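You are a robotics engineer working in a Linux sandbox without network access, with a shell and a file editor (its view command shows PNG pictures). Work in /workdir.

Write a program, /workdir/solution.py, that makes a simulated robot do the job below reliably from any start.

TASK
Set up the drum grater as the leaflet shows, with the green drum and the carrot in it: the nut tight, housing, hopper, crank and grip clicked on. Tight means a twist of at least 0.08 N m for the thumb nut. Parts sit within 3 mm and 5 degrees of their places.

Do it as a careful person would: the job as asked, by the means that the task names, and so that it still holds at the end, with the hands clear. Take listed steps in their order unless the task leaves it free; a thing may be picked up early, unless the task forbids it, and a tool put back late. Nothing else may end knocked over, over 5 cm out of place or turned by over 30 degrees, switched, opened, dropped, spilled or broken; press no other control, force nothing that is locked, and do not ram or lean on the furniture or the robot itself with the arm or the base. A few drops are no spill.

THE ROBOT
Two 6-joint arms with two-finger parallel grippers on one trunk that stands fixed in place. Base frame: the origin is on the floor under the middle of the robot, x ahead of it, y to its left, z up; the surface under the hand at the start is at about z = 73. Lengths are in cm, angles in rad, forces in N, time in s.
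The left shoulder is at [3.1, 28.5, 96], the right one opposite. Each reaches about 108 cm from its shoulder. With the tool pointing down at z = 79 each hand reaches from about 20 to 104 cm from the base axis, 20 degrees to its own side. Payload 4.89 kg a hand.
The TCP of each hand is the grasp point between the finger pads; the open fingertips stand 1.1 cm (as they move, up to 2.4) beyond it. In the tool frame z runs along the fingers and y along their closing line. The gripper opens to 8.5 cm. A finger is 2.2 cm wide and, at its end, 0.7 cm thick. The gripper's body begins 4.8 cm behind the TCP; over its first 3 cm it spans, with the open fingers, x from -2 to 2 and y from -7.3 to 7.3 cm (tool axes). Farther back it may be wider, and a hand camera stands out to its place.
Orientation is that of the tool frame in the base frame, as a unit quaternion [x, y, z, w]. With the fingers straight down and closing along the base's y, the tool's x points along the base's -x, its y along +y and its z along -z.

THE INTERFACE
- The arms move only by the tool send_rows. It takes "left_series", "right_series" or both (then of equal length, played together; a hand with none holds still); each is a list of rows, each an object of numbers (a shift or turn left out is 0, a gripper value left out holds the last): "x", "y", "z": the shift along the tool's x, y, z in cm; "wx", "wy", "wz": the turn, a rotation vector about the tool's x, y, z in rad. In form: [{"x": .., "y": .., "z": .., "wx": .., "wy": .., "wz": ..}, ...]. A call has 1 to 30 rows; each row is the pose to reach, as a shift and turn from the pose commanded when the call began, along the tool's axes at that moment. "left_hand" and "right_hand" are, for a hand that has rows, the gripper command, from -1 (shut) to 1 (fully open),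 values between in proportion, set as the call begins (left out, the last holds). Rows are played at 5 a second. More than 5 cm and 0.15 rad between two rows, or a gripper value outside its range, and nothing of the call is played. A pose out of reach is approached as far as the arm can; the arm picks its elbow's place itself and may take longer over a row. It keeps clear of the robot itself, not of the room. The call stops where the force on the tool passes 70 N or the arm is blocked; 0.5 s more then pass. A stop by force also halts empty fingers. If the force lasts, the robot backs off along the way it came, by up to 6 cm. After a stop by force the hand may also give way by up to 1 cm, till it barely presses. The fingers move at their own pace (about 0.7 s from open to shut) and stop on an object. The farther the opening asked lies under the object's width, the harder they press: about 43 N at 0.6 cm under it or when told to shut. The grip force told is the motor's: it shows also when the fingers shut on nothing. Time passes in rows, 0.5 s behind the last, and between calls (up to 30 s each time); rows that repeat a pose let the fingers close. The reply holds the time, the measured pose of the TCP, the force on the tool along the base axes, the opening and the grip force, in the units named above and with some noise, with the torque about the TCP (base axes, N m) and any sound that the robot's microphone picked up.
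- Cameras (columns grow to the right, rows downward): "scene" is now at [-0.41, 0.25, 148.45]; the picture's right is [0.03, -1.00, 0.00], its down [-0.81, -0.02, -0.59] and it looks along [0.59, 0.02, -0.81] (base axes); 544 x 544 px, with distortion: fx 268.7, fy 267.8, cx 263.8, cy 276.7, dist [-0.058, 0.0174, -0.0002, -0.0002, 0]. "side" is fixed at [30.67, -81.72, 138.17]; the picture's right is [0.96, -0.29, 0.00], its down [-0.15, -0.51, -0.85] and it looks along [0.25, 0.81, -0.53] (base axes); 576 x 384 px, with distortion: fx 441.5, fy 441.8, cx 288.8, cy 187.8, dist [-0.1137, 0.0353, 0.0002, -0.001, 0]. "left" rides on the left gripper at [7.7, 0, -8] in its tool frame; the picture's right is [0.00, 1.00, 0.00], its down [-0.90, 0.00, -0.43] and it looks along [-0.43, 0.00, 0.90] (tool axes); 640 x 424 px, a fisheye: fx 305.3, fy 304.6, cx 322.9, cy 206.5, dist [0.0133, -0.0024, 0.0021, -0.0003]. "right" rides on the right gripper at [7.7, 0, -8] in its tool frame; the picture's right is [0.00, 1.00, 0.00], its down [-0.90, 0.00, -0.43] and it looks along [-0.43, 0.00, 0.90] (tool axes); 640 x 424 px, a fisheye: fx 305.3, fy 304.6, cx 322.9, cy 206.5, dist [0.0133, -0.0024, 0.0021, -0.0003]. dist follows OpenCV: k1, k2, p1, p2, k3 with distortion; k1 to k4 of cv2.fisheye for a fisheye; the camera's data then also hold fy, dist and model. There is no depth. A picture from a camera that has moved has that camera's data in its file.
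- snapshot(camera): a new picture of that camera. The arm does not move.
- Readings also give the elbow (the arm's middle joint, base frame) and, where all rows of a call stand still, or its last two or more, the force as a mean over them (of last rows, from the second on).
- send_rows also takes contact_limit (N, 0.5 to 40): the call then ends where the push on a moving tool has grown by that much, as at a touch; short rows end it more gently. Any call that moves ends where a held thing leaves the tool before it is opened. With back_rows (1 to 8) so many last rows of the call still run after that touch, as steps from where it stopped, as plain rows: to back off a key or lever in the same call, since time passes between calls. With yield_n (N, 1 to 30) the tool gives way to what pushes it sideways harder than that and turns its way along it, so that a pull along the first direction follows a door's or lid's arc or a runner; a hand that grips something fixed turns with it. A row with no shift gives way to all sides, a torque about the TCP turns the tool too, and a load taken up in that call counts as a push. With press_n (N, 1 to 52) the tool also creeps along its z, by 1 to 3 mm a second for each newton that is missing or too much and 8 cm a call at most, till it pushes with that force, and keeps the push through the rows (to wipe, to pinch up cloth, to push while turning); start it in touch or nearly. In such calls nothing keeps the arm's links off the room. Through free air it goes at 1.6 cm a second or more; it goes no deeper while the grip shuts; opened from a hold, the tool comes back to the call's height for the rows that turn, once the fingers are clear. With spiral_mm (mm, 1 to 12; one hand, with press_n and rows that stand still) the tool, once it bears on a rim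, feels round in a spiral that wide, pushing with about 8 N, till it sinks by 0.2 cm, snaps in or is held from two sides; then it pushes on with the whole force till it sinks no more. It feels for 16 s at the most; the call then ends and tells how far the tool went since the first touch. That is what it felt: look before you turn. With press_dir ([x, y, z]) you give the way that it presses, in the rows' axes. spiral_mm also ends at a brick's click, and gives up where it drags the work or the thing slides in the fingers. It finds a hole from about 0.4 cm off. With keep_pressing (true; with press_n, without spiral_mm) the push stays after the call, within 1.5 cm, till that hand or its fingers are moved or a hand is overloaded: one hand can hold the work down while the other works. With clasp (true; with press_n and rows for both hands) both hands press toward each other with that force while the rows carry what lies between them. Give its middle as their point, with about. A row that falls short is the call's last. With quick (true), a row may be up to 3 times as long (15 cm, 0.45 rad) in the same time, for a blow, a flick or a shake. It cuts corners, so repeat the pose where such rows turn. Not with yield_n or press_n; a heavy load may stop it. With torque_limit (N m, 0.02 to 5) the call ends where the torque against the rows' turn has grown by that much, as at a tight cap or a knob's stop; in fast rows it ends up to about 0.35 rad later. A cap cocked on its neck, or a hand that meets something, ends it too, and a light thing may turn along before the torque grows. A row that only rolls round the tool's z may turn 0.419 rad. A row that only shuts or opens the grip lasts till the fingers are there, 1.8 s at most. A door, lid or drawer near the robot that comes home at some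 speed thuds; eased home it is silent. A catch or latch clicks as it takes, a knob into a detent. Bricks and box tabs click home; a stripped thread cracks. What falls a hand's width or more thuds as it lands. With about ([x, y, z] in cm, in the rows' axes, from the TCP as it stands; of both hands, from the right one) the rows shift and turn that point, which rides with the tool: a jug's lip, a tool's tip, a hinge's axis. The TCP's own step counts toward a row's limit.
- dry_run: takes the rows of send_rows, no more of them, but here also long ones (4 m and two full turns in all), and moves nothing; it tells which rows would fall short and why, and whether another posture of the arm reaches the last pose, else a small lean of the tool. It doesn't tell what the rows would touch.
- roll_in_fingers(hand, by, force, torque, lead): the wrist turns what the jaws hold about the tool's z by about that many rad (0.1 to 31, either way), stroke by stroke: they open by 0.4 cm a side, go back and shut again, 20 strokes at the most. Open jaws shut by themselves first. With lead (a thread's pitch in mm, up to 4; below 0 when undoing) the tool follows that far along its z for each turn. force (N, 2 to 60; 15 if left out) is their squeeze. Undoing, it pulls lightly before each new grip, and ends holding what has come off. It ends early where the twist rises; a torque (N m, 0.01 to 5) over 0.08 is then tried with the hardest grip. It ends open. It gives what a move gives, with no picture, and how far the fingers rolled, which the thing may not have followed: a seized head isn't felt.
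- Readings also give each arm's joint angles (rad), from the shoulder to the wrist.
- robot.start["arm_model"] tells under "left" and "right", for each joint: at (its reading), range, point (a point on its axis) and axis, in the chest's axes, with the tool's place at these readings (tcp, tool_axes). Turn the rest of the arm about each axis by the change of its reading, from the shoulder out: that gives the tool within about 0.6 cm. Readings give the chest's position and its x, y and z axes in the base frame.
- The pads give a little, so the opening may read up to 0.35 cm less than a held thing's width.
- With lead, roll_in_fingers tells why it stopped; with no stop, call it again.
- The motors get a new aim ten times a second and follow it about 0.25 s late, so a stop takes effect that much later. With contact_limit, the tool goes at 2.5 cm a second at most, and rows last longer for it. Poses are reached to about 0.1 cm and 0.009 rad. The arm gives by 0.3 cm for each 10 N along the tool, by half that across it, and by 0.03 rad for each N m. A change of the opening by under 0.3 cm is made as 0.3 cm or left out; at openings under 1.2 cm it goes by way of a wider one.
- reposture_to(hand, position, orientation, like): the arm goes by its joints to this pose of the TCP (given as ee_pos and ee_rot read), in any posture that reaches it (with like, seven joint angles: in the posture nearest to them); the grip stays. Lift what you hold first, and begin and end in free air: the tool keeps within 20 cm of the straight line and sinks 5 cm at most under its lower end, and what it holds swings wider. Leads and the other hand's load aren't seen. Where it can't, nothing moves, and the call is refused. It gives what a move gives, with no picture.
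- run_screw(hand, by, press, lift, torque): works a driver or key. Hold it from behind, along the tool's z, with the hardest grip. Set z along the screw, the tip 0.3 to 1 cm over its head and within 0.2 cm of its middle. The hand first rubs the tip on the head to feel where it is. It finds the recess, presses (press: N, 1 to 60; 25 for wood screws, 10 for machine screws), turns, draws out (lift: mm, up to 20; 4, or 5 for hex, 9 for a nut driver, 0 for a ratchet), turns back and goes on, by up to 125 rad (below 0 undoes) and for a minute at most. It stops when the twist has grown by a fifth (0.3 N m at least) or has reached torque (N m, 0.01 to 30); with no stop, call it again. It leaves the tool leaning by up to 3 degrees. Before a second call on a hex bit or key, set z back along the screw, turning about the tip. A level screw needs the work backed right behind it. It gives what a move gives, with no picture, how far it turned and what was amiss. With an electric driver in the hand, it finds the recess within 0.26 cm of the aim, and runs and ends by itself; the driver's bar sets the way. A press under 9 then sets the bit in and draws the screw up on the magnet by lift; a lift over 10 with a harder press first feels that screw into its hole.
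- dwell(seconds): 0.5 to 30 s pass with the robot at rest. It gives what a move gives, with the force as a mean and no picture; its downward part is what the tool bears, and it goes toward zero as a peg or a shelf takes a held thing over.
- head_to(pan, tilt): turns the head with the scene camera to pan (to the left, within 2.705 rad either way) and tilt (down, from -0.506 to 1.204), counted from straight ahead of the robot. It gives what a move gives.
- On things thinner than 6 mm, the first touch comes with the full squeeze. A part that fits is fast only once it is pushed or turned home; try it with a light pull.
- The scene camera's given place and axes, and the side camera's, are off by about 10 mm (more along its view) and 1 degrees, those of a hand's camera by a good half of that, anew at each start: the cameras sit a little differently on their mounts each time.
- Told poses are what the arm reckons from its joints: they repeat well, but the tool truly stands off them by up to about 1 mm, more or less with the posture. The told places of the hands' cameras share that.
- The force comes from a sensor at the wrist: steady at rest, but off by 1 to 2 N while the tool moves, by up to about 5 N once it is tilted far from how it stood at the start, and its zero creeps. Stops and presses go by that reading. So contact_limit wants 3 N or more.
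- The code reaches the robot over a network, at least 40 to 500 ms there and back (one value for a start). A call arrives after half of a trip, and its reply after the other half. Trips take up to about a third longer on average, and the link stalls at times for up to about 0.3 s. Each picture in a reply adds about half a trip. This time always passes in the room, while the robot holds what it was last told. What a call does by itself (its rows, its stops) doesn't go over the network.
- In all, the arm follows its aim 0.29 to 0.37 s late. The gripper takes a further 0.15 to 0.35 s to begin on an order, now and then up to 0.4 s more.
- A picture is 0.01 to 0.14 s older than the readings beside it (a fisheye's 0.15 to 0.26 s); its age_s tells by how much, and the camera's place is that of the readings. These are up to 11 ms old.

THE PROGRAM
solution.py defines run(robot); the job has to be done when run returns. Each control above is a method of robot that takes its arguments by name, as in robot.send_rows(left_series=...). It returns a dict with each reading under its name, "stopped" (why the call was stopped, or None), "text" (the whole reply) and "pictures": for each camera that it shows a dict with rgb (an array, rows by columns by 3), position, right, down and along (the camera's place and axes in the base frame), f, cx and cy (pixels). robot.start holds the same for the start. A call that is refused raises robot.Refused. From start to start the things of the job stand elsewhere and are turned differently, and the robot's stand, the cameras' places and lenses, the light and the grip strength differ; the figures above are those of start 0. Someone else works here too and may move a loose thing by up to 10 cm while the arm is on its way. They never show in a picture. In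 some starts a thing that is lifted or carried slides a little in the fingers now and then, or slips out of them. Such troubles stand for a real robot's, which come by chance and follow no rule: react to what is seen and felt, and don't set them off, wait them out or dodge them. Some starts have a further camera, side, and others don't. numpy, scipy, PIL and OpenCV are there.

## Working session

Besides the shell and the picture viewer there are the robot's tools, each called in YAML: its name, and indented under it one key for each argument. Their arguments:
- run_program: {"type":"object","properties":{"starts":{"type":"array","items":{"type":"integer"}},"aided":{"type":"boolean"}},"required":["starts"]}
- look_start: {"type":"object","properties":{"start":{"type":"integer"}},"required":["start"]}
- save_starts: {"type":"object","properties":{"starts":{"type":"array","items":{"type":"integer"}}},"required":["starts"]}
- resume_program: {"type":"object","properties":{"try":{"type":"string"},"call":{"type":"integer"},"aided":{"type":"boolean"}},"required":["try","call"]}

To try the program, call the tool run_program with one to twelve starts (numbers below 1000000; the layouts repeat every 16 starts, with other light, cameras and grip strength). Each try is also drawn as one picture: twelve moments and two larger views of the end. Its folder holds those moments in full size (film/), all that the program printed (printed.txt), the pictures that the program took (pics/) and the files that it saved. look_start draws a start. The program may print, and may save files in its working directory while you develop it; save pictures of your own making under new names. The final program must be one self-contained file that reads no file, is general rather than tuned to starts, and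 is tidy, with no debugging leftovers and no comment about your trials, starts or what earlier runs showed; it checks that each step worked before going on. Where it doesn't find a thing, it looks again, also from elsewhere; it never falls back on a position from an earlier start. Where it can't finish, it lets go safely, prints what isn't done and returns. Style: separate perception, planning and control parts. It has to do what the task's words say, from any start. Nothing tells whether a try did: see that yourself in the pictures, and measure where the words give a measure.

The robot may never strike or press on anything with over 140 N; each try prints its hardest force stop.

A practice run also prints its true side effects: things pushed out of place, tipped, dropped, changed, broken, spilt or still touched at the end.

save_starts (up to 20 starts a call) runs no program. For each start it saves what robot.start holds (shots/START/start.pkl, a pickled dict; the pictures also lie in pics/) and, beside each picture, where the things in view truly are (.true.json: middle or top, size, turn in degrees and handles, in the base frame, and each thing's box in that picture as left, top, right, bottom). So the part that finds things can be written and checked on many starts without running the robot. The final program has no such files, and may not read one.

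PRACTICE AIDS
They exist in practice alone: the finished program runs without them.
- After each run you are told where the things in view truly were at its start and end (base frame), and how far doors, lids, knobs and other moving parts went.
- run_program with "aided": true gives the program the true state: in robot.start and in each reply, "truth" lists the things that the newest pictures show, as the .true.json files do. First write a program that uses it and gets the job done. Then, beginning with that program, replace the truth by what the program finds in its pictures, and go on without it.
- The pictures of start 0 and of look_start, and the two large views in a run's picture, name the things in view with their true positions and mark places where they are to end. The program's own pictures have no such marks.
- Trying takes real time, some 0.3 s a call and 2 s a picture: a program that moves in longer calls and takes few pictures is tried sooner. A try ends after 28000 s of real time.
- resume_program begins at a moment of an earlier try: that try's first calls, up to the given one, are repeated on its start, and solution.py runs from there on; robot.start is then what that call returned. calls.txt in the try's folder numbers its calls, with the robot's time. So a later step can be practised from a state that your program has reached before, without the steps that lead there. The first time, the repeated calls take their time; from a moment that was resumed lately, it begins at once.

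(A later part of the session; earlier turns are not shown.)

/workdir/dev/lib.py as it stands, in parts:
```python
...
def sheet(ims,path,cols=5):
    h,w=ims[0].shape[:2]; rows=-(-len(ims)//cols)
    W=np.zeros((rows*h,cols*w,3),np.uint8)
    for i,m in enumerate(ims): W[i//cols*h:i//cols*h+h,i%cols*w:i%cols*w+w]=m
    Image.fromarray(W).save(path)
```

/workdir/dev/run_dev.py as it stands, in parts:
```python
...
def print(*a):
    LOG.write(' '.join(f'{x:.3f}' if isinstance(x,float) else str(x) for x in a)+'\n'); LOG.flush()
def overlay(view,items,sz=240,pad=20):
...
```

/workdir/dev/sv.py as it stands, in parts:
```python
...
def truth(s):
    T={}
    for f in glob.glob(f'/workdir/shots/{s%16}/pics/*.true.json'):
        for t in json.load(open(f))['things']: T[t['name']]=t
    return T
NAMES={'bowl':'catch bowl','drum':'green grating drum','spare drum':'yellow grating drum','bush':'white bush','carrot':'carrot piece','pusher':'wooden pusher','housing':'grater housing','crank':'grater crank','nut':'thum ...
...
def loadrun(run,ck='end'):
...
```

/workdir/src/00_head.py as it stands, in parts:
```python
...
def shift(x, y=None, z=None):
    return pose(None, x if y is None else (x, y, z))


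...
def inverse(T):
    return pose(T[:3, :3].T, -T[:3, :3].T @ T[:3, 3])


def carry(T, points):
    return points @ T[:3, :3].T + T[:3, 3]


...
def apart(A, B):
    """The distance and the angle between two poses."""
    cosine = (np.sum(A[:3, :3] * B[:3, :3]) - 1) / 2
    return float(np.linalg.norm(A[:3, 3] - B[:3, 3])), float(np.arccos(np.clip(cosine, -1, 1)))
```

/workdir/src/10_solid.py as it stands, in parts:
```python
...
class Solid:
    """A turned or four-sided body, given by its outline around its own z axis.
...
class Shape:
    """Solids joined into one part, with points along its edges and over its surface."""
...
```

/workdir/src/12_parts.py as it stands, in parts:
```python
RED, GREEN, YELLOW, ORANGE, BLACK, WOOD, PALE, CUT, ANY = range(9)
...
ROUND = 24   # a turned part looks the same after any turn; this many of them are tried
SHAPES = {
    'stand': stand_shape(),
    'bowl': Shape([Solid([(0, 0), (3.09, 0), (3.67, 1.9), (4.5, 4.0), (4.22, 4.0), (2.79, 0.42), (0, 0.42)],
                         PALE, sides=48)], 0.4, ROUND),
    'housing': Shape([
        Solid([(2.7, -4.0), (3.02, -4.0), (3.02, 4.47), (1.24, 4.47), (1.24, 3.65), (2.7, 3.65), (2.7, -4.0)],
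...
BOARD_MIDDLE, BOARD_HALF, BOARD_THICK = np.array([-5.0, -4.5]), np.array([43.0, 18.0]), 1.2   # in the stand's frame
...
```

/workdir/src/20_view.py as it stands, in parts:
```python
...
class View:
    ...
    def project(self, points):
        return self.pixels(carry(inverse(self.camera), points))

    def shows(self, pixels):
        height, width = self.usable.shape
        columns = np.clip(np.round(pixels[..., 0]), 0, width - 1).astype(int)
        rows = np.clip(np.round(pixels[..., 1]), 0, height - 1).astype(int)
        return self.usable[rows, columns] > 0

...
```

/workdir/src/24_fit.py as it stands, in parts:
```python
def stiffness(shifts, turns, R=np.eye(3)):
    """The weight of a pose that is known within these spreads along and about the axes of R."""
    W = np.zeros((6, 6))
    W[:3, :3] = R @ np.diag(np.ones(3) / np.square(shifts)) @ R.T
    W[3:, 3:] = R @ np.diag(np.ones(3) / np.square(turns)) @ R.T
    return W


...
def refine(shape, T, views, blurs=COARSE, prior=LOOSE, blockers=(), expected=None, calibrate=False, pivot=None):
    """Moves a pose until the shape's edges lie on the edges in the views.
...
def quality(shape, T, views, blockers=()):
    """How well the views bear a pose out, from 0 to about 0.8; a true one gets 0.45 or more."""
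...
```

```bash
cd /workdir; cat src/40_kin.py src/42_world.py; cat dev/build.sh
```

```text
# ---------------------------------------------------------------- planning

HANDS = ('left', 'right')


def other(hand):
    return HANDS[hand == 'left']


class Arm:
    """The kinematics of one six-joint arm. The left arm is the right one's mirror image."""

    def __init__(self, start, hand):
        model = start['arm_model'][hand]
        used = [0, 1, 3, 4, 5, 6]
        self.mirror = np.array([1.0, 1.0 if hand == 'right' else -1.0, 1.0])
        points = np.array(model['point'])[used] * self.mirror
        across = np.array([-np.sin(model['at'][0]), np.cos(model['at'][0]), 0])
        self.base = points[0] + np.array(start['chest position']) * self.mirror
        self.upper, self.fore = (np.linalg.norm(np.cross(points[i + 1] - points[i], across)) for i in (1, 2))
        self.aside = (points[4] - points[0]) @ across
        tcp, tool_z = np.array(model['tcp']) * self.mirror, np.array(model['tool_axes'][2]) * self.mirror
        self.hand = (tcp - points[4]) @ tool_z
        self.wrist = np.linalg.norm(tcp - self.hand * tool_z - points[4])
        self.low, self.high = np.array(model['range'])[used].T
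        self.high[4] = 2.5   # bent farther, the hand may meet the forearm

    def forward(self, q):
        """For rows of joint angles, the tool's poses and the points where the links meet."""
        q = np.atleast_2d(q)
        c, s = np.cos(q[:, 0]), np.sin(q[:, 0])
        ahead, across = np.column_stack([c, s, 0 * c]), np.column_stack([-s, c, 0 * c])

        def leaning(angle):
            return ahead * np.sin(angle)[:, None] + Z * np.cos(angle)[:, None]

        elbow = self.base + self.upper * leaning(q[:, 1])
        end = elbow + self.fore * leaning(q[:, 1] + q[:, 2])
        link = leaning(q[:, 1] + q[:, 2] - q[:, 3] + np.pi / 2)
        first = end + self.aside * across
        second = first + self.wrist * link
        z = across * np.cos(q[:, 4:5]) + np.cross(across, link) * np.sin(q[:, 4:5])
        x = -link * np.cos(q[:, 5:6]) - np.cross(z, link) * np.sin(q[:, 5:6])
        T = np.zeros((len(q), 4, 4))
        T[:, :3, 0], T[:, :3, 2], T[:, :3, 3] = x * self.mirror, z * self.mirror, (second + self.hand * z) * self.mirror
        T[:, :3, 1], T[:, 3, 3] = np.cross(T[:, :3, 2], T[:, :3, 0]), 1
        return T, np.stack([self.base + 0 * elbow, elbow, end, first, second], axis=1) * self.mirror

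    def solve(self, T, wrist=1):
        """Joint angles for tool poses, with the wrist bent either way (1 or -1); NaN if out of reach."""
        T = np.reshape(T, (-1, 4, 4))
        x, z = T[:, :3, 0] * self.mirror, T[:, :3, 2] * self.mirror
        second = T[:, :3, 3] * self.mirror - self.hand * z - self.base
        with np.errstate(invalid='ignore', divide='ignore'):
            pan = np.arctan2(second[:, 1], second[:, 0]) - np.arcsin(self.aside / np.hypot(second[:, 0], second[:, 1]))
            c, s = np.cos(pan), np.sin(pan)
            ahead, across = np.column_stack([c, s, 0 * c]), np.column_stack([-s, c, 0 * c])
            link = np.cross(z, across)
            link *= wrist / np.linalg.norm(link, axis=1, keepdims=True)
            first = second - self.wrist * link
            out, up = np.sum(first * ahead, axis=1), first[:, 2]
            elbow = np.arccos((out ** 2 + up ** 2 - self.upper ** 2 - self.fore ** 2) / (2 * self.upper * self.fore))
            lift = np.arctan2(out, up) - np.arctan2(self.fore * np.sin(elbow), self.upper + self.fore * np.cos(elbow))
            pitch = lift + elbow - np.arctan2(-link[:, 2], np.sum(link * ahead, axis=1))
            pitch = (pitch - self.low[3]) % (2 * np.pi) + self.low[3]
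            bend = wrist * np.arccos(np.clip(np.sum(z * across, axis=1), -1, 1))
            roll = np.arctan2(-np.sum(x * np.cross(z, link), axis=1), -np.sum(x * link, axis=1))
            q = np.column_stack([pan, lift, elbow, pitch, bend, roll])
            spare = np.array([0.05, 0.05, 0.2, 0.05, 0.05, 0.05])
            q[~np.all((q > self.low + spare) & (q < self.high - spare), axis=1)] = np.nan
        return q


TABLE_HEIGHT = 73.0
PARKED = {hand: pose(axes(-Z, -X), (42, 44 * side, 106)) for hand, side in zip(HANDS, (1, -1))}


class World:
    """What is known about where things are."""

    def __init__(self, start):
        self.arms = {hand: Arm(start, hand) for hand in HANDS}
        self.joints, self.tools, self.gaps = {}, {}, {}
        self.held = {hand: None for hand in HANDS}   # (name, the part's pose in the tool frame)
        self.steadying = False                       # whether the left hand holds the drum still in the housing
        self.poses = {}
        self.fitted = ['stand']
        self.balked = []                             # (hand, tool pose) that a hand has failed to reach or to grip at
        self.level = TABLE_HEIGHT + BOARD_THICK
        self.board = None                            # the stand's first pose, which tells where the board lies

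    @property
    def stand(self):
        return self.poses['stand']

    def busy(self, hand):
        return bool(self.held[hand]) or hand == 'left' and self.steadying

    def holder(self, name):
        return next((hand for hand, held in self.held.items() if held and held[0] == name), None)

    def posed(self, hold):
        """A copy of the world in which a hand has a hold."""
        world = copy.copy(self)
        world.joints = {**self.joints, hold.hand: self.arms[hold.hand].solve(hold.tool)[0]}
        world.gaps = {**self.gaps, hold.hand: hold.grasp.width}
        return world

    def off_board(self, points):
        """How far points lie outside the board's outline; below zero on the board."""
        return (np.abs(carry(inverse(self.board), points)[..., :2] - BOARD_MIDDLE) - BOARD_HALF).max(axis=-1)

    def off_plate(self, points):
        """The same for the stand's plate."""
        return (np.abs(carry(inverse(self.stand), points)[..., :2] - PLATE_MIDDLE) - PLATE_HALF).max(axis=-1)

    def ground(self, points):
        """The height of the board, the table or the robot's trunk under points."""
        if self.board is None:
            return np.full(points.shape[:-1], self.level + 10)
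        height = self.level - BOARD_THICK * (self.off_board(points) > 0.25)
        return np.where(points[..., 0] < 20, 81.0, height)

    def levels(self, spot, reach):
        """The heights on which a thing within reach of a spot may lie."""
        point = np.array([*spot, self.level])
        outside = self.off_board(point)
        return [self.level + rise for rise, near in ((0, outside < reach), (-BOARD_THICK, outside > -reach),
                                                     (PLATE_TOP, self.off_plate(point) < reach / 2)) if near]

    def things(self, without=()):
        """(shape, pose) of everything that is not in a hand."""
        return [(SHAPES[name.split(':')[0]], T) for name, T in self.poses.items() if name not in without]

    def racks(self):
        return [name for name in self.poses if ':' in name]

    def blockers(self, *names):
        """(shape, pose) of the things whose form is known well enough to tell what they hide of some parts."""
        carried = [(SHAPES[held[0]], self.tools[hand] @ held[1]) for hand, held in self.held.items() if held and held[0] not in names]
        return self.things([*names, 'pot', *self.racks()]) + carried

    def where(self, name):
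        """The pose of a part, whether it lies somewhere or is in a hand."""
        hand = self.holder(name)
        return self.tools[hand] @ self.held[hand][1] if hand else self.poses[name]

    def move(self, name, T):
        """Notes a new pose of a part; what is fitted to it goes along."""
        change = T @ inverse(self.poses[name])
        self.poses[name] = T
        for part in self.fitted[1:]:
            if SEATS[part].base == name:
                self.move(part, change @ self.poses[part])


def arm_balls(arm, q):
    """The tool's poses, and balls (centres, radii) that cover the arm up to the gripper, for rows of joint angles."""
    T, points = arm.forward(q)
    base, elbow, end, first, second = points.transpose(1, 0, 2)
    across, link = (first - end) / arm.aside, (second - first) / arm.wrist
    z = T[:, :3, 2]
    chains = [(base + 13.8 * across, elbow + 13.8 * across, 7, 6.2), (elbow, end, 9, 5.0),
              (end - 2 * across, first, 5, 4.2), (first - 2 * link, second, 5, 4.1),
              (second - 3.3 * z, second + 11.5 * z, 7, 4.05)]
    centres = np.stack([a + share * (b - a) for a, b, n, _ in chains for share in np.linspace(0, 1, n)], axis=1)
    return T, centres, np.concatenate([np.full(n, r) for _, _, n, r in chains])


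def box_distance(points, boxes):
    """How far points in the tool frame are from the nearest of some boxes; below zero inside one."""
    nearest = np.full(len(points), np.inf)
    for T, size in boxes:
        out = np.abs((points - T[:3, 3]) @ T[:3, :3]) - size
        nearest = np.minimum(nearest, np.linalg.norm(np.maximum(out, 0), axis=1) + np.minimum(out.max(axis=1), 0))
    return nearest


@functools.lru_cache(maxsize=None)
def gripper_corners(gap):
    return np.concatenate([carry(T, BOX_CORNERS * size) for T, size in gripper_boxes(gap)])


@functools.lru_cache(maxsize=None)
def gripper_skin(gap):
    lattice = np.array(list(itertools.product(np.linspace(-1, 1, 3), np.linspace(-1, 1, 3), np.linspace(-1, 1, 5))))
    return np.concatenate([carry(T, lattice * size) for T, size in gripper_boxes(gap)])


class Space:
    """The room that one arm has, with the other arm as it stands or, if that is empty and may make way, parked."""

    FAR = 4.0

    def __init__(self, world, hand, without=(), making_way=False):
        self.world, self.hand, self.arm = world, hand, world.arms[hand]
        second = other(hand)
        held, joints = world.held[second], world.joints[second]
        if making_way and not world.busy(second):
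            joints = world.arms[second].solve(PARKED[second])
        (T,), (self.balls,), self.radii = arm_balls(world.arms[second], joints)
        clouds = [carry(where, shape.skin) for shape, where in world.things(without)]
        clouds.append(carry(T, gripper_skin(round(world.gaps[second], 1))))
        if held and held[0] not in without:
            clouds.append(carry(T @ held[1], SHAPES[held[0]].skin))
        self.points = np.concatenate(clouds)
        self.tree = cKDTree(self.points)

    def clearance(self, q, gap, load=None):
        """The least distance to anything, for rows of joint angles; the arm's links count 1 cm less.

        A load is (name, pose in the tool frame)."""
        q = np.atleast_2d(q)
        room = np.full(len(q), -1.0)
        valid = np.nonzero(~np.isnan(q).any(axis=1))[0]
        if len(valid):
            room[valid] = self._clearance(q[valid], round(gap, 1), load)
        return room

    def _clearance(self, q, gap, load):
        T, centres, radii = arm_balls(self.arm, q)
        boxes, corners = gripper_boxes(gap), gripper_corners(gap)
        if load:
            skin = SHAPES[load[0]].skin
            carried = carry(load[1], skin[::1 + len(skin) // 150])
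            corners = np.concatenate([corners, carried])
        corners = corners @ T[:, :3, :3].transpose(0, 2, 1) + T[:, None, :3, 3]
        links = np.minimum(self.tree.query(centres, distance_upper_bound=12)[0], centres[..., 2] - self.world.ground(centres))
        room = np.minimum((corners[..., 2] - self.world.ground(corners)).min(axis=1), (links - radii).min(axis=1) - 1)
        rim = corners[:, ::3]
        room = np.minimum(room, self._between(centres, radii, self.balls, self.radii) - 2)
        room = np.minimum(room, self._between(rim, 0, self.balls, self.radii) - 1.5)
        room = np.minimum(room, self._between(rim, 0, centres[:, :19], radii[:19]) - 1)
        room = np.minimum(room, self._between(centres[:, 26:], radii[26:], centres[:, :14], radii[:14]) - 1)
        if load:
            room = np.minimum(room, self.tree.query(corners[:, -len(carried):], distance_upper_bound=self.FAR)[0].min(axis=1))
        for i in np.nonzero(room > 0)[0]:
            near = self.points[self.tree.query_ball_point(carry(T[i], -5.0 * Z), 15)]
            near = (near - T[i, :3, 3]) @ T[i, :3, :3]
            near = near[(np.abs(near[:, 1]) < 10) & (near[:, 2] < 5) & (np.abs(near[:, 0]) < np.where(near[:, 2] < -5.4, 12.5, 4.5))]
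            room[i] = min(room[i], box_distance(near, boxes).min(initial=2.5))
        return np.minimum(room, 2.5)

    def fingers_blocked(self, tools, gap):
        """A quick test that finds most of the tool poses in which a finger lies in something."""
        cores = np.array(list(itertools.product((-0.72, 0.72), (gap / 2 + 0.38, -gap / 2 - 0.38),
                                                fingertip(gap) - np.array([0.38, 1.4, 3.0]))))
        cores = cores @ tools[:, :3, :3].transpose(0, 2, 1) + tools[:, None, :3, 3]
        room = np.minimum(self.tree.query(cores, distance_upper_bound=1)[0], cores[..., 2] - self.world.ground(cores))
        return room.min(axis=1) < 0.42

    @staticmethod
    def _between(centres, radii, others, other_radii):
        gaps = np.linalg.norm(centres[:, :, None] - others[..., None, :, :], axis=3) - other_radii
        return (gaps.min(axis=2) - radii).min(axis=1)

    def along(self, ways, gap, load=None):
        """The least clearance along each of several ways (arrays of tool poses), and the joint angles at their starts."""
        ways = np.asarray(ways)
        q = self.arm.solve(ways).reshape(len(ways), -1, 6)
        steady = np.abs(np.diff(q, axis=1)).max(axis=(1, 2), initial=0) < 0.9
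        room = np.where(steady & ~np.isnan(q).any(axis=(1, 2)), np.inf, -1.0)
        for i in range(q.shape[1]):
            room[room > 0] = np.minimum(room[room > 0], self.clearance(q[room > 0, i], gap, load))
        return room, q[:, 0]


def strain(q):
    """How awkward postures are: a stretched elbow, a wrist near its singular line or its ends."""
    q = np.atleast_2d(q)
    return (3 * np.maximum(0, 0.7 - q[:, 2]) + 2 * np.maximum(0, 0.35 - np.abs(np.sin(q[:, 4])))
            + 0.6 * np.maximum(0, np.abs(q[:, 5]) - 2.2) + 0.3 * np.maximum(0, np.abs(q[:, 3] - 1.8) - 1.4))


def tightness(room):
    """The cost of moving with so little clearance."""
    return np.interp(room, (0.05, 0.2, 0.6), (2.0, 0.6, 0))


def joint_line(arm, a, b, fineness=1.0):
    """Joint angles from a (left out) to b, spaced as the arm's rows may be."""
    count = max(1, int(np.ceil(np.abs(b - a).max() / 0.16 * fineness)))
    while True:
        q = a + np.linspace(0, 1, count + 1)[:, None] * (b - a)
        T = arm.forward(q)[0]
        steps = np.array([apart(A, B) for A, B in zip(T, T[1:])]).max(axis=0) / [4.4, 0.135] * fineness
        if steps.max() <= 1:
            return q[1:]
        count = max(count + 1, int(count * steps.max()))


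def plan_path(space, start, goal, gap, load, margin):
    """Postures that lead from start to goal (straight lines in joint space between them), or None."""
    arm = space.arm
    ends = space.clearance([start, goal], gap, load)
    end_points = arm.forward([start, goal])[0][:, :3, 3]

    def free(a, b):
        q = joint_line(arm, a, b, 2.5)
        away = np.linalg.norm(arm.forward(q)[0][:, None, :3, 3] - end_points, axis=2)
        needed = np.minimum(margin, (ends - 0.1 + 0.2 * away).min(axis=1))
        return all((space.clearance(q[k::3], gap, load) >= needed[k::3]).all() for k in range(min(3, len(q))))

    def ways_out(q):
        T = arm.forward(q)[0][0]
        out = [arm.solve(shift(0, 0, up) @ T @ shift(0, 0, -back))[0]
               for up, back in ((6, 0), (0, 6), (12, 0), (8, 7), (20, 0))]
        return [q] + [o for o in out if not np.isnan(o).any() and free(q, o)]

    if free(start, goal):
        return [goal]
    firsts, lasts = ways_out(start), ways_out(goal)
    pairs = sorted(itertools.product(firsts, lasts), key=lambda p: np.linalg.norm(np.diff([start, *p, goal], axis=0), axis=1).sum())
    for a, b in pairs[1:]:
        if free(a, b):
            return [a, b, goal]
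    chain = grow_trees(arm, [[start, q] for q in firsts], [[goal, q] for q in lasts], free)
    path = []
    while chain and len(chain) > 1:
        chain = chain[next((k for k in range(len(chain) - 1, 1, -1) if free(chain[0], chain[k])), 1):]
        path.append(chain[0])
    return path or None


def grow_trees(arm, forward, backward, free):
    """Grows chains of postures from both ends by random free steps until two meet; gives the joined chain, or None."""
    random, trees = np.random.default_rng(0), (forward, backward)
    weights = np.array([1, 1, 0.8, 0.4, 0.4, 0.25])
    start, goal = forward[0][0], backward[0][0]

    def nearest(tree, q):
        return min(tree, key=lambda chain: np.linalg.norm(weights * (chain[-1] - q)))

    for n, spread in enumerate(np.linspace(0.1, 0.5, 900)):
        aim = start + random.uniform() * (goal - start) + random.normal(0, spread, 6) / np.sqrt(weights)
        aim[1] -= 0.5 * spread
        chain = nearest(trees[n % 2], aim)
        q = chain[-1] + (aim - chain[-1]) * min(1, 0.35 / np.linalg.norm(weights * (aim - chain[-1])))
        if q[4] > 0.25 and np.allclose(arm.solve(arm.forward(q)[0])[0], q, atol=1e-3) and free(chain[-1], q):
            trees[n % 2].append(chain + [q])
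            meeting = nearest(trees[1 - n % 2], q)
            if free(q, meeting[-1]):
                return (chain + [q] + meeting[::-1])[::-1 if n % 2 else 1]
    return None


def roomiest_way(space, tool, gap, load):
    """The pose a few cm from a cramped one that the tool best moves straight to."""
    ways = np.array([[shift(d * direction) @ tool for d in (1, 2, 3, 4)] for direction in sphere(50) if direction[2] > -0.1])
    room = space.clearance(space.arm.solve(ways), gap, load).reshape(len(ways), -1)
    return ways[room.sum(axis=1).argmax(), -1]


def lifting_way(world, name):
    """The direction in which a loose part is taken off its place: straight up, unless something hangs over it."""
    skin = carry(world.poses[name], SHAPES[name].skin)
    tree = cKDTree(np.concatenate([carry(T, shape.skin) for shape, T in world.things([name])]))

    def cost(way):
        room = tree.query(skin[::1 + len(skin) // 400] + np.arange(1, 4.5, 0.5)[:, None, None] * way, distance_upper_bound=1)[0].min()
        return tightness(room - 0.1) + 0.5 * (1 - way[2])

    return min([Z] + [-slanted(heading * DEG, slant * DEG) for slant in (30, 55, 75) for heading in range(0, 360, 45)], key=cost)


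def camera_at(point, direction, distance, roll=0.0):
    """The tool pose whose camera looks at a point along a direction, with the tool as upright as it can be."""
    along = unit(direction)
    heading = along - Z * along[2]
    camera = pose(axes(along, np.cross(unit(heading) + Z, along)), point - along * distance)
    return camera @ turn(Z * roll) @ inverse(MOUNT)


def slanted(heading, slant):
    """The downward direction that leans by a slant toward a heading."""
    return np.array([np.cos(heading) * np.sin(slant), np.sin(heading) * np.sin(slant), -np.cos(slant)])
#!/bin/bash
# usage: build.sh [extra file appended]
cd /workdir; cat src/[0-9]*.py > solution.py; for f in "$@"; do cat $f >> solution.py; done; python3 -m py_compile solution.py
```

```bash
cd /workdir; cat > /tmp/p.py <<'E'
exec(open('/workdir/dev/sv.py').read())
for s in range(16):
    t=truth(s); b=t['grey parts board']; a=np.radians(b['yaw']); R=np.array([[np.cos(a),np.sin(a)],[-np.sin(a),np.cos(a)]])
    out=[]
    for n in ('stock pot','stock pot lid','grater leaflet'):
        if n in t: out.append((n,(R@(np.array(t[n]['centre'][:2])-b['centre'][:2])).round(1),t[n]['size'],t[n]['yaw']-b['yaw'],t[n]['foot_top_z']))
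    print(s,out, [k for k in t if k not in NAMES.values()])
w,V=loadrun('026_start33','bowl')
ims=[]
for n,v in list(V.items())[:16]:
    im=v.rgb.copy()
    for x,y in v.project(carry(w.poses['pot'],SHAPES['pot'].corners)):
        if 0<x<640 and 0<y<424: cv2.circle(im,(int(x),int(y)),2,(0,255,0),-1)
    ims.append(cv2.resize(im[::-1,::-1],(480,318)))
sheet(ims,'/tmp/s.png',4)
E
OPENBLAS_NUM_THREADS=1 python /tmp/p.py
```

```text
0 [] ['grey parts board']
1 [('stock pot', array([53. , 33.5]), [30.8, 24.3, 19.1], 12.0, [73.0, 92.1]), ('stock pot lid', array([53. , 33.5]), [24.5, 24.5, 6.0], 12.0, [91.4, 97.4]), ('grater leaflet', array([-21.6,  35.6]), [42.0, 19.3, 26.5], -2.0, [73.0, 99.5])] ['stock pot lid', 'grey parts board']
2 [] ['grey parts board']
3 [('stock pot lid', array([53. , 33.5]), [24.5, 24.5, 6.0], 12.0, [91.4, 97.4]), ('grater leaflet', array([-22.5,  37.9]), [42.0, 19.3, 26.5], -1.0, [73.0, 99.5])] ['grey parts board', 'stock pot lid']
4 [('grater leaflet', array([-15.5,  32.3]), [42.0, 19.3, 26.5], 7.0, [73.0, 99.5])] ['grey parts board']
5 [('grater leaflet', array([-21.6,  34.6]), [42.0, 19.3, 26.5], -4.0, [73.0, 99.5])] ['grey parts board']
6 [] ['grey parts board']
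7 [('stock pot', array([53. , 33.5]), [30.8, 24.3, 19.1], 12.0, [73.0, 92.1]), ('stock pot lid', array([53. , 33.5]), [24.5, 24.5, 6.0], 12.0, [91.4, 97.4]), ('grater leaflet', array([-21.1,  34.5]), [42.0, 19.3, 26.5], -1.0, [73.0, 99.5])] ['stock pot lid', 'grey parts board']
8 [] ['grey parts board']
9 [] ['grey parts board']
10 [('grater leaflet', array([-18.4,  36.4]), [42.0, 19.3, 26.5], 4.0, [73.0, 99.5])] ['grey parts board']
11 [] ['grey parts board']
12 [] ['grey parts board']
13 [('stock pot lid', array([53. , 33.5]), [24.5, 24.5, 6.0], 12.0, [91.4, 97.4])] ['grey parts board', 'stock pot lid']
14 [('stock pot', array([53. , 33.5]), [30.8, 24.3, 19.1], 12.0, [73.0, 92.1]), ('stock pot lid', array([53. , 33.5]), [24.5, 24.5, 6.0], 12.0, [91.4, 97.4])] ['stock pot lid', 'grey parts board']
15 [('stock pot', array([53. , 33.5]), [30.8, 24.3, 19.1], 12.0, [73.0, 92.1]), ('stock pot lid', array([53. , 33.5]), [24.5, 24.5, 6.0], 12.0, [91.4, 97.4]), ('grater leaflet', array([-18. ,  36.6]), [42.0, 19.3, 26.5], -2.0, [73.0, 99.5])] ['stock pot lid', 'grey parts board']
```

View /tmp/s.png

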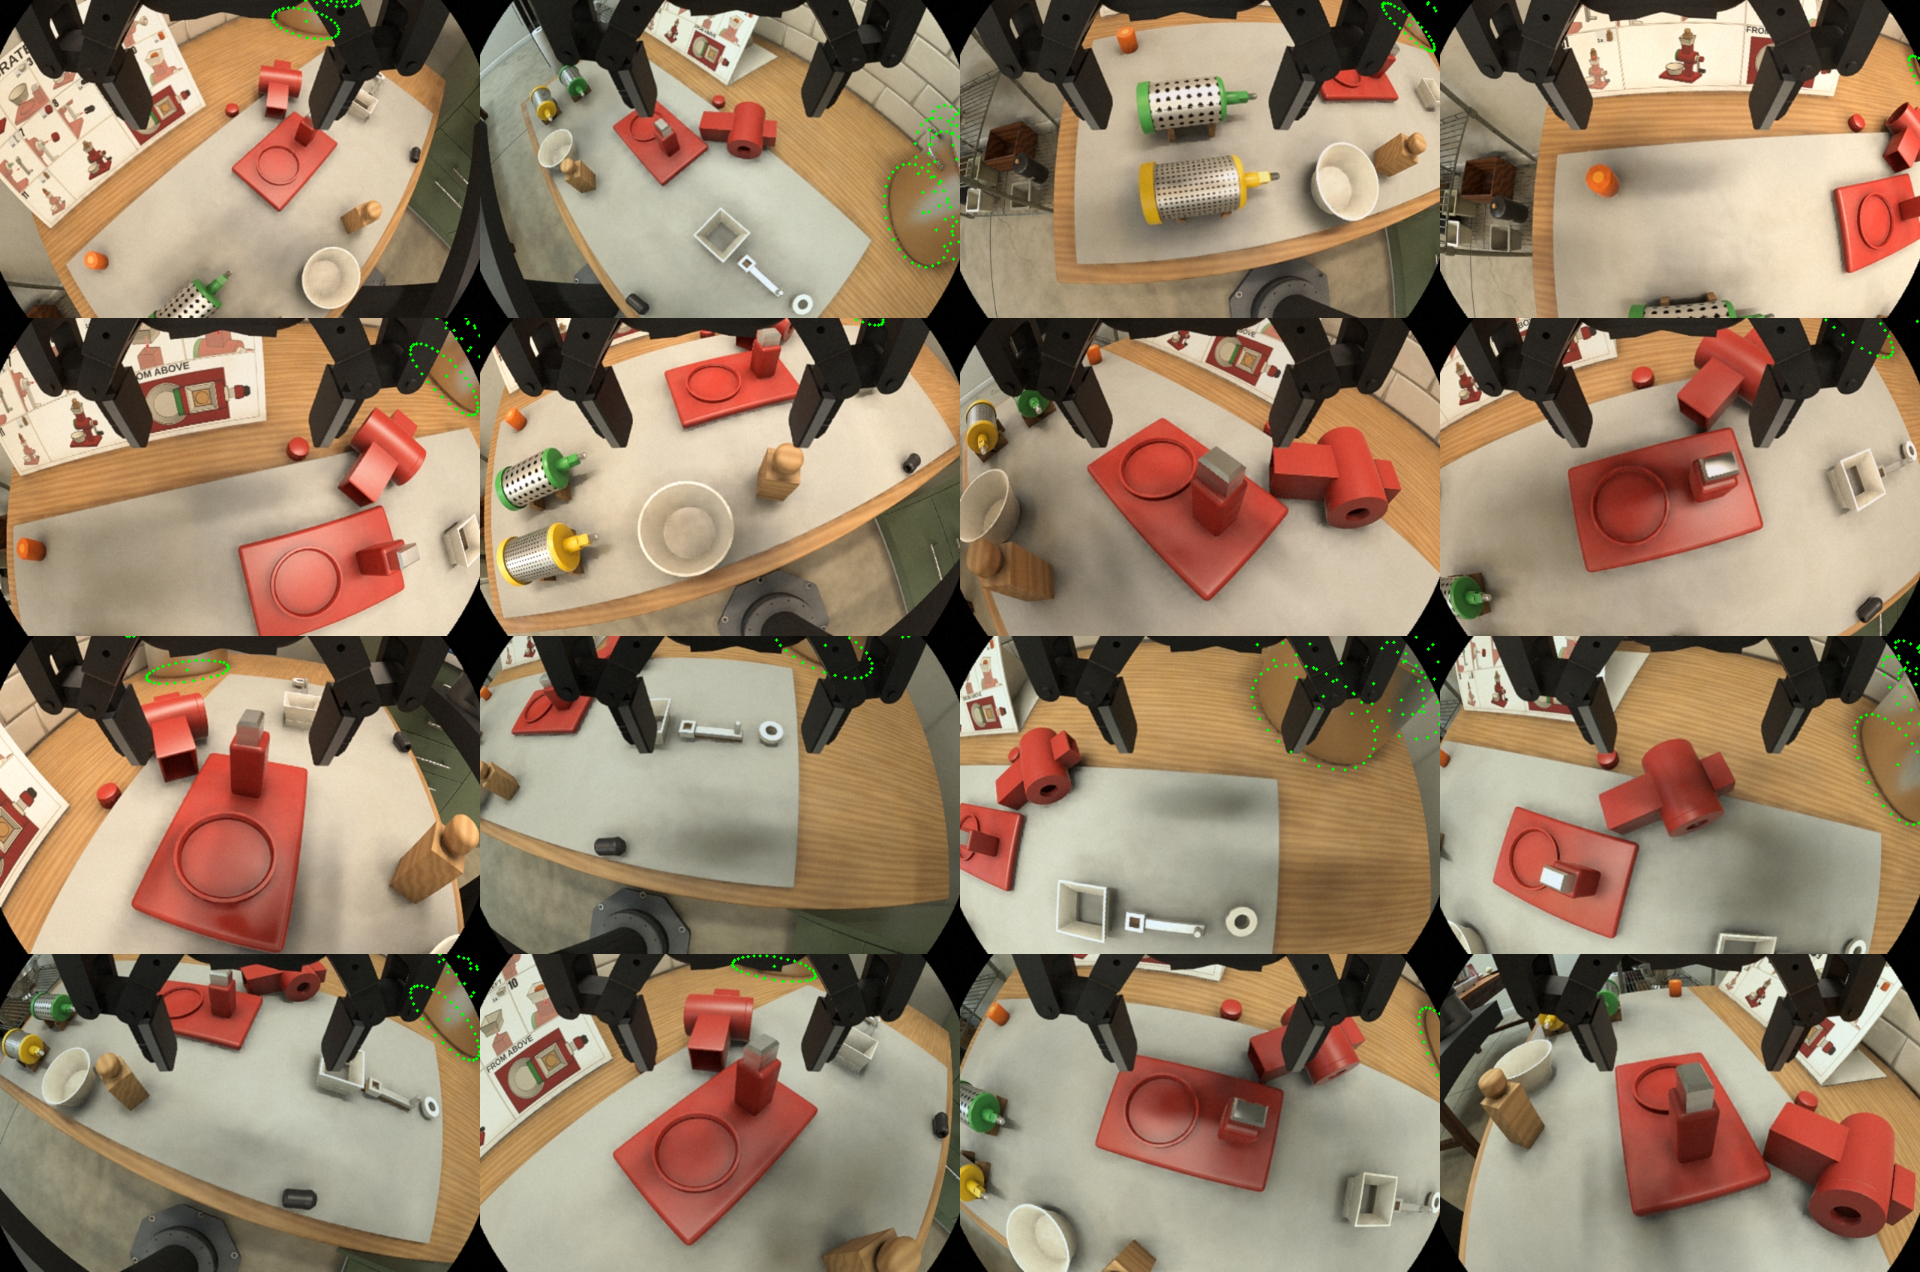

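```bash
cd /workdir; cat > /tmp/p.py <<'E'
exec(open('/workdir/dev/sv.py').read())
body=Shape([Solid([(0,0),(11.7,0),(12.15,0.6),(12.15,18.6),(0,18.6)],ANY,sides=64)],0.8,ROUND)
def loc(w,views,shape):
    guesses=[w.board@shift(x,y,-BOARD_THICK) for x in (40,45,50,55) for y in (22,27,32)]
    ring=carry(guesses[6],shape.corners)
    views=sorted(views,key=lambda v:-v.shows(v.project(ring)).sum())
    fits=[refine(shape,T,views[:5],(12,9,6,4,3,2,1.5,1),stiffness((9,9,0.1),(0.005,0.005,1))) for T in guesses]
    return sorted(((quality(shape,T,views[:5]),T) for T in fits),key=lambda r:-r[0])
for run in sorted(glob.glob('/workdir/runs/02[0-6]_*')):
    r=run.split('/')[-1]
    w,V=loadrun(r,'bowl'); views=list(V.values())[:16]
    t=time.process_time(); R=loc(w,views,body)
    print(r,[(round(q,2),carry(inverse(w.board),T[:3,3])[:2].round(1).tolist()) for q,T in R[:1]+[x for x in R if apart(x[1],R[0][1])[0]>1.5][:2]],round(time.process_time()-t,1), carry(inverse(w.board),w.poses['leaflet'][:3,3]).round(1))
E
OPENBLAS_NUM_THREADS=1 python /tmp/p.py
```

```text
020_start23 [(np.float64(0.54), [48.5, 29.7]), (np.float64(0.33), [45.4, 27.6]), (np.float64(0.25), [40.2, 32.2])] 0.7 [-26.1  20.4  -1.2]
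020_start32 [(np.float64(0.48), [48.6, 29.0]), (np.float64(0.31), [47.1, 30.4]), (np.float64(0.29), [45.9, 28.0])] 0.7 [-20.3  24.   -1.2]
021_start24 [(np.float64(0.47), [48.7, 30.0]), (np.float64(0.31), [48.5, 28.2]), (np.float64(0.27), [46.0, 28.0])] 0.7 [-18.2  22.5  -1.3]
021_start69 [(np.float64(0.4), [48.5, 29.0]), (np.float64(0.19), [51.5, 30.7]), (np.float64(0.18), [45.8, 31.3])] 0.7 [-27.3  20.5  -1.3]
022_start29 [(np.float64(0.62), [48.6, 29.8]), (np.float64(0.45), [48.7, 28.1]), (np.float64(0.41), [45.8, 27.8])] 0.6 [-20.1  23.   -1.2]
022_start85 [(np.float64(0.54), [48.5, 28.9]), (np.float64(0.26), [46.1, 27.1]), (np.float64(0.22), [45.8, 31.4])] 0.7 [-27.4  20.6  -1.2]
023_start10 [(np.float64(0.57), [48.6, 29.0]), (np.float64(0.29), [45.9, 27.7]), (np.float64(0.24), [46.1, 31.0])] 0.7 [-22.7  22.4  -1.2]
023_start9 [(np.float64(0.52), [48.5, 29.8]), (np.float64(0.28), [45.7, 27.9]), (np.float64(0.27), [46.0, 31.3])] 0.6 [-20.2  23.   -1.2]
024_start27 [(np.float64(0.53), [48.6, 28.9]), (np.float64(0.33), [45.8, 27.8]), (np.float64(0.27), [46.6, 30.7])] 0.7 [-29.2  19.6  -1.3]
024_start28 [(np.float64(0.49), [48.6, 29.0]), (np.float64(0.3), [46.2, 28.1]), (np.float64(0.23), [46.5, 30.9])] 0.6 [-23.5  23.   -1.2]
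025_start30 [(np.float64(0.49), [48.6, 29.8]), (np.float64(0.31), [45.9, 28.0]), (np.float64(0.29), [46.7, 30.4])] 0.6 [-23.4  22.8  -1.2]
025_start31 [(np.float64(0.51), [48.5, 29.1]), (np.float64(0.26), [45.6, 27.7]), (np.float64(0.25), [46.4, 30.9])] 0.6 [-23.4  22.4  -1.2]
025_start35 [(np.float64(0.5), [48.6, 29.0]), (np.float64(0.23), [45.8, 31.4]), (np.float64(0.22), [45.7, 27.9])] 0.7 [-27.6  23.8  -1.2]
025_start70 [(np.float64(0.56), [48.7, 29.8]), (np.float64(0.31), [45.6, 27.8]), (np.float64(0.29), [46.3, 31.0])] 0.6 [-25.1  22.4  -1.2]
026_start20 [(np.float64(0.51), [48.5, 29.8]), (np.float64(0.25), [46.3, 30.9]), (np.float64(0.23), [45.6, 27.7])] 0.6 [-19.4  18.2  -1.2]
026_start25 [(np.float64(0.58), [48.6, 29.7]), (np.float64(0.3), [46.4, 30.8]), (np.float64(0.28), [51.2, 30.3])] 0.6 [-20.2  23.   -1.2]
026_start33 [(np.float64(0.53), [48.5, 28.9]), (np.float64(0.24), [45.3, 27.6]), (np.float64(0.22), [46.3, 31.2])] 0.6 [-18.2  21.1  -1.2]
026_start34 [(np.float64(0.53), [48.6, 28.9]), (np.float64(0.31), [45.7, 27.7]), (np.float64(0.28), [46.6, 30.5])] 0.7 [-26.7  21.2  -1.2]
```

```bash
cd /workdir; cat > /tmp/p.py <<'E'
exec(open('/workdir/dev/sv.py').read())
def loc(w,views,shape):
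    guesses=[w.board@shift(x,y,-BOARD_THICK) for x in (40,45,50,55) for y in (22,27,32)]
    ring=carry(guesses[6],shape.corners)
    views=sorted(views,key=lambda v:-v.shows(v.project(ring)).sum())
    fits=[refine(shape,T,views[:5],(12,9,6,4,3,2,1.5,1),stiffness((9,9,0.1),(0.005,0.005,1))) for T in guesses]
    return sorted(((quality(shape,T,views[:5]),T) for T in fits),key=lambda r:-r[0]),views[:5]
runs=[r.split('/')[-1] for r in sorted(glob.glob('/workdir/runs/02[0-6]_*'))]
data=[loadrun(r,'bowl') for r in runs[::2]]
data=[(w,list(V.values())[:16]) for w,V in data]
for o in ([(0,0),(11.7,0),(11.7,18.6),(0,18.6)],[(0,0),(11.4,0),(11.4,18.6),(0,18.6)],[(0,0),(11.1,0),(11.6,.6),(11.6,18.6),(0,18.6)],[(0,0),(11.2,0),(11.8,.8),(11.8,18.6),(0,18.6)],[(0,0),(11.6,0),(11.6,18.2),(12.15,18.6),(0,18.6)]):
    body=Shape([Solid(o,ANY,sides=64)],0.8,ROUND)
    res=[loc(w,v,body)[0][0] for w,v in data]
    P=np.array([carry(inverse(w.board),T[:3,3])[:2] for (w,v),(q,T) in zip(data,res)])
    print(o,np.round([q for q,T in res],2),P.mean(0),P.std(0))
w,v=data[2]; R,vs=loc(w,v,body)
sheet([overlay(x,[(body,w.board@shift(48,29,-1.2))]) for x in vs],'/tmp/s.png')
E
OPENBLAS_NUM_THREADS=1 python /tmp/p.py
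```

```text
bash:  8326 Killed                     OPENBLAS_NUM_THREADS=1 python /tmp/p.py
```

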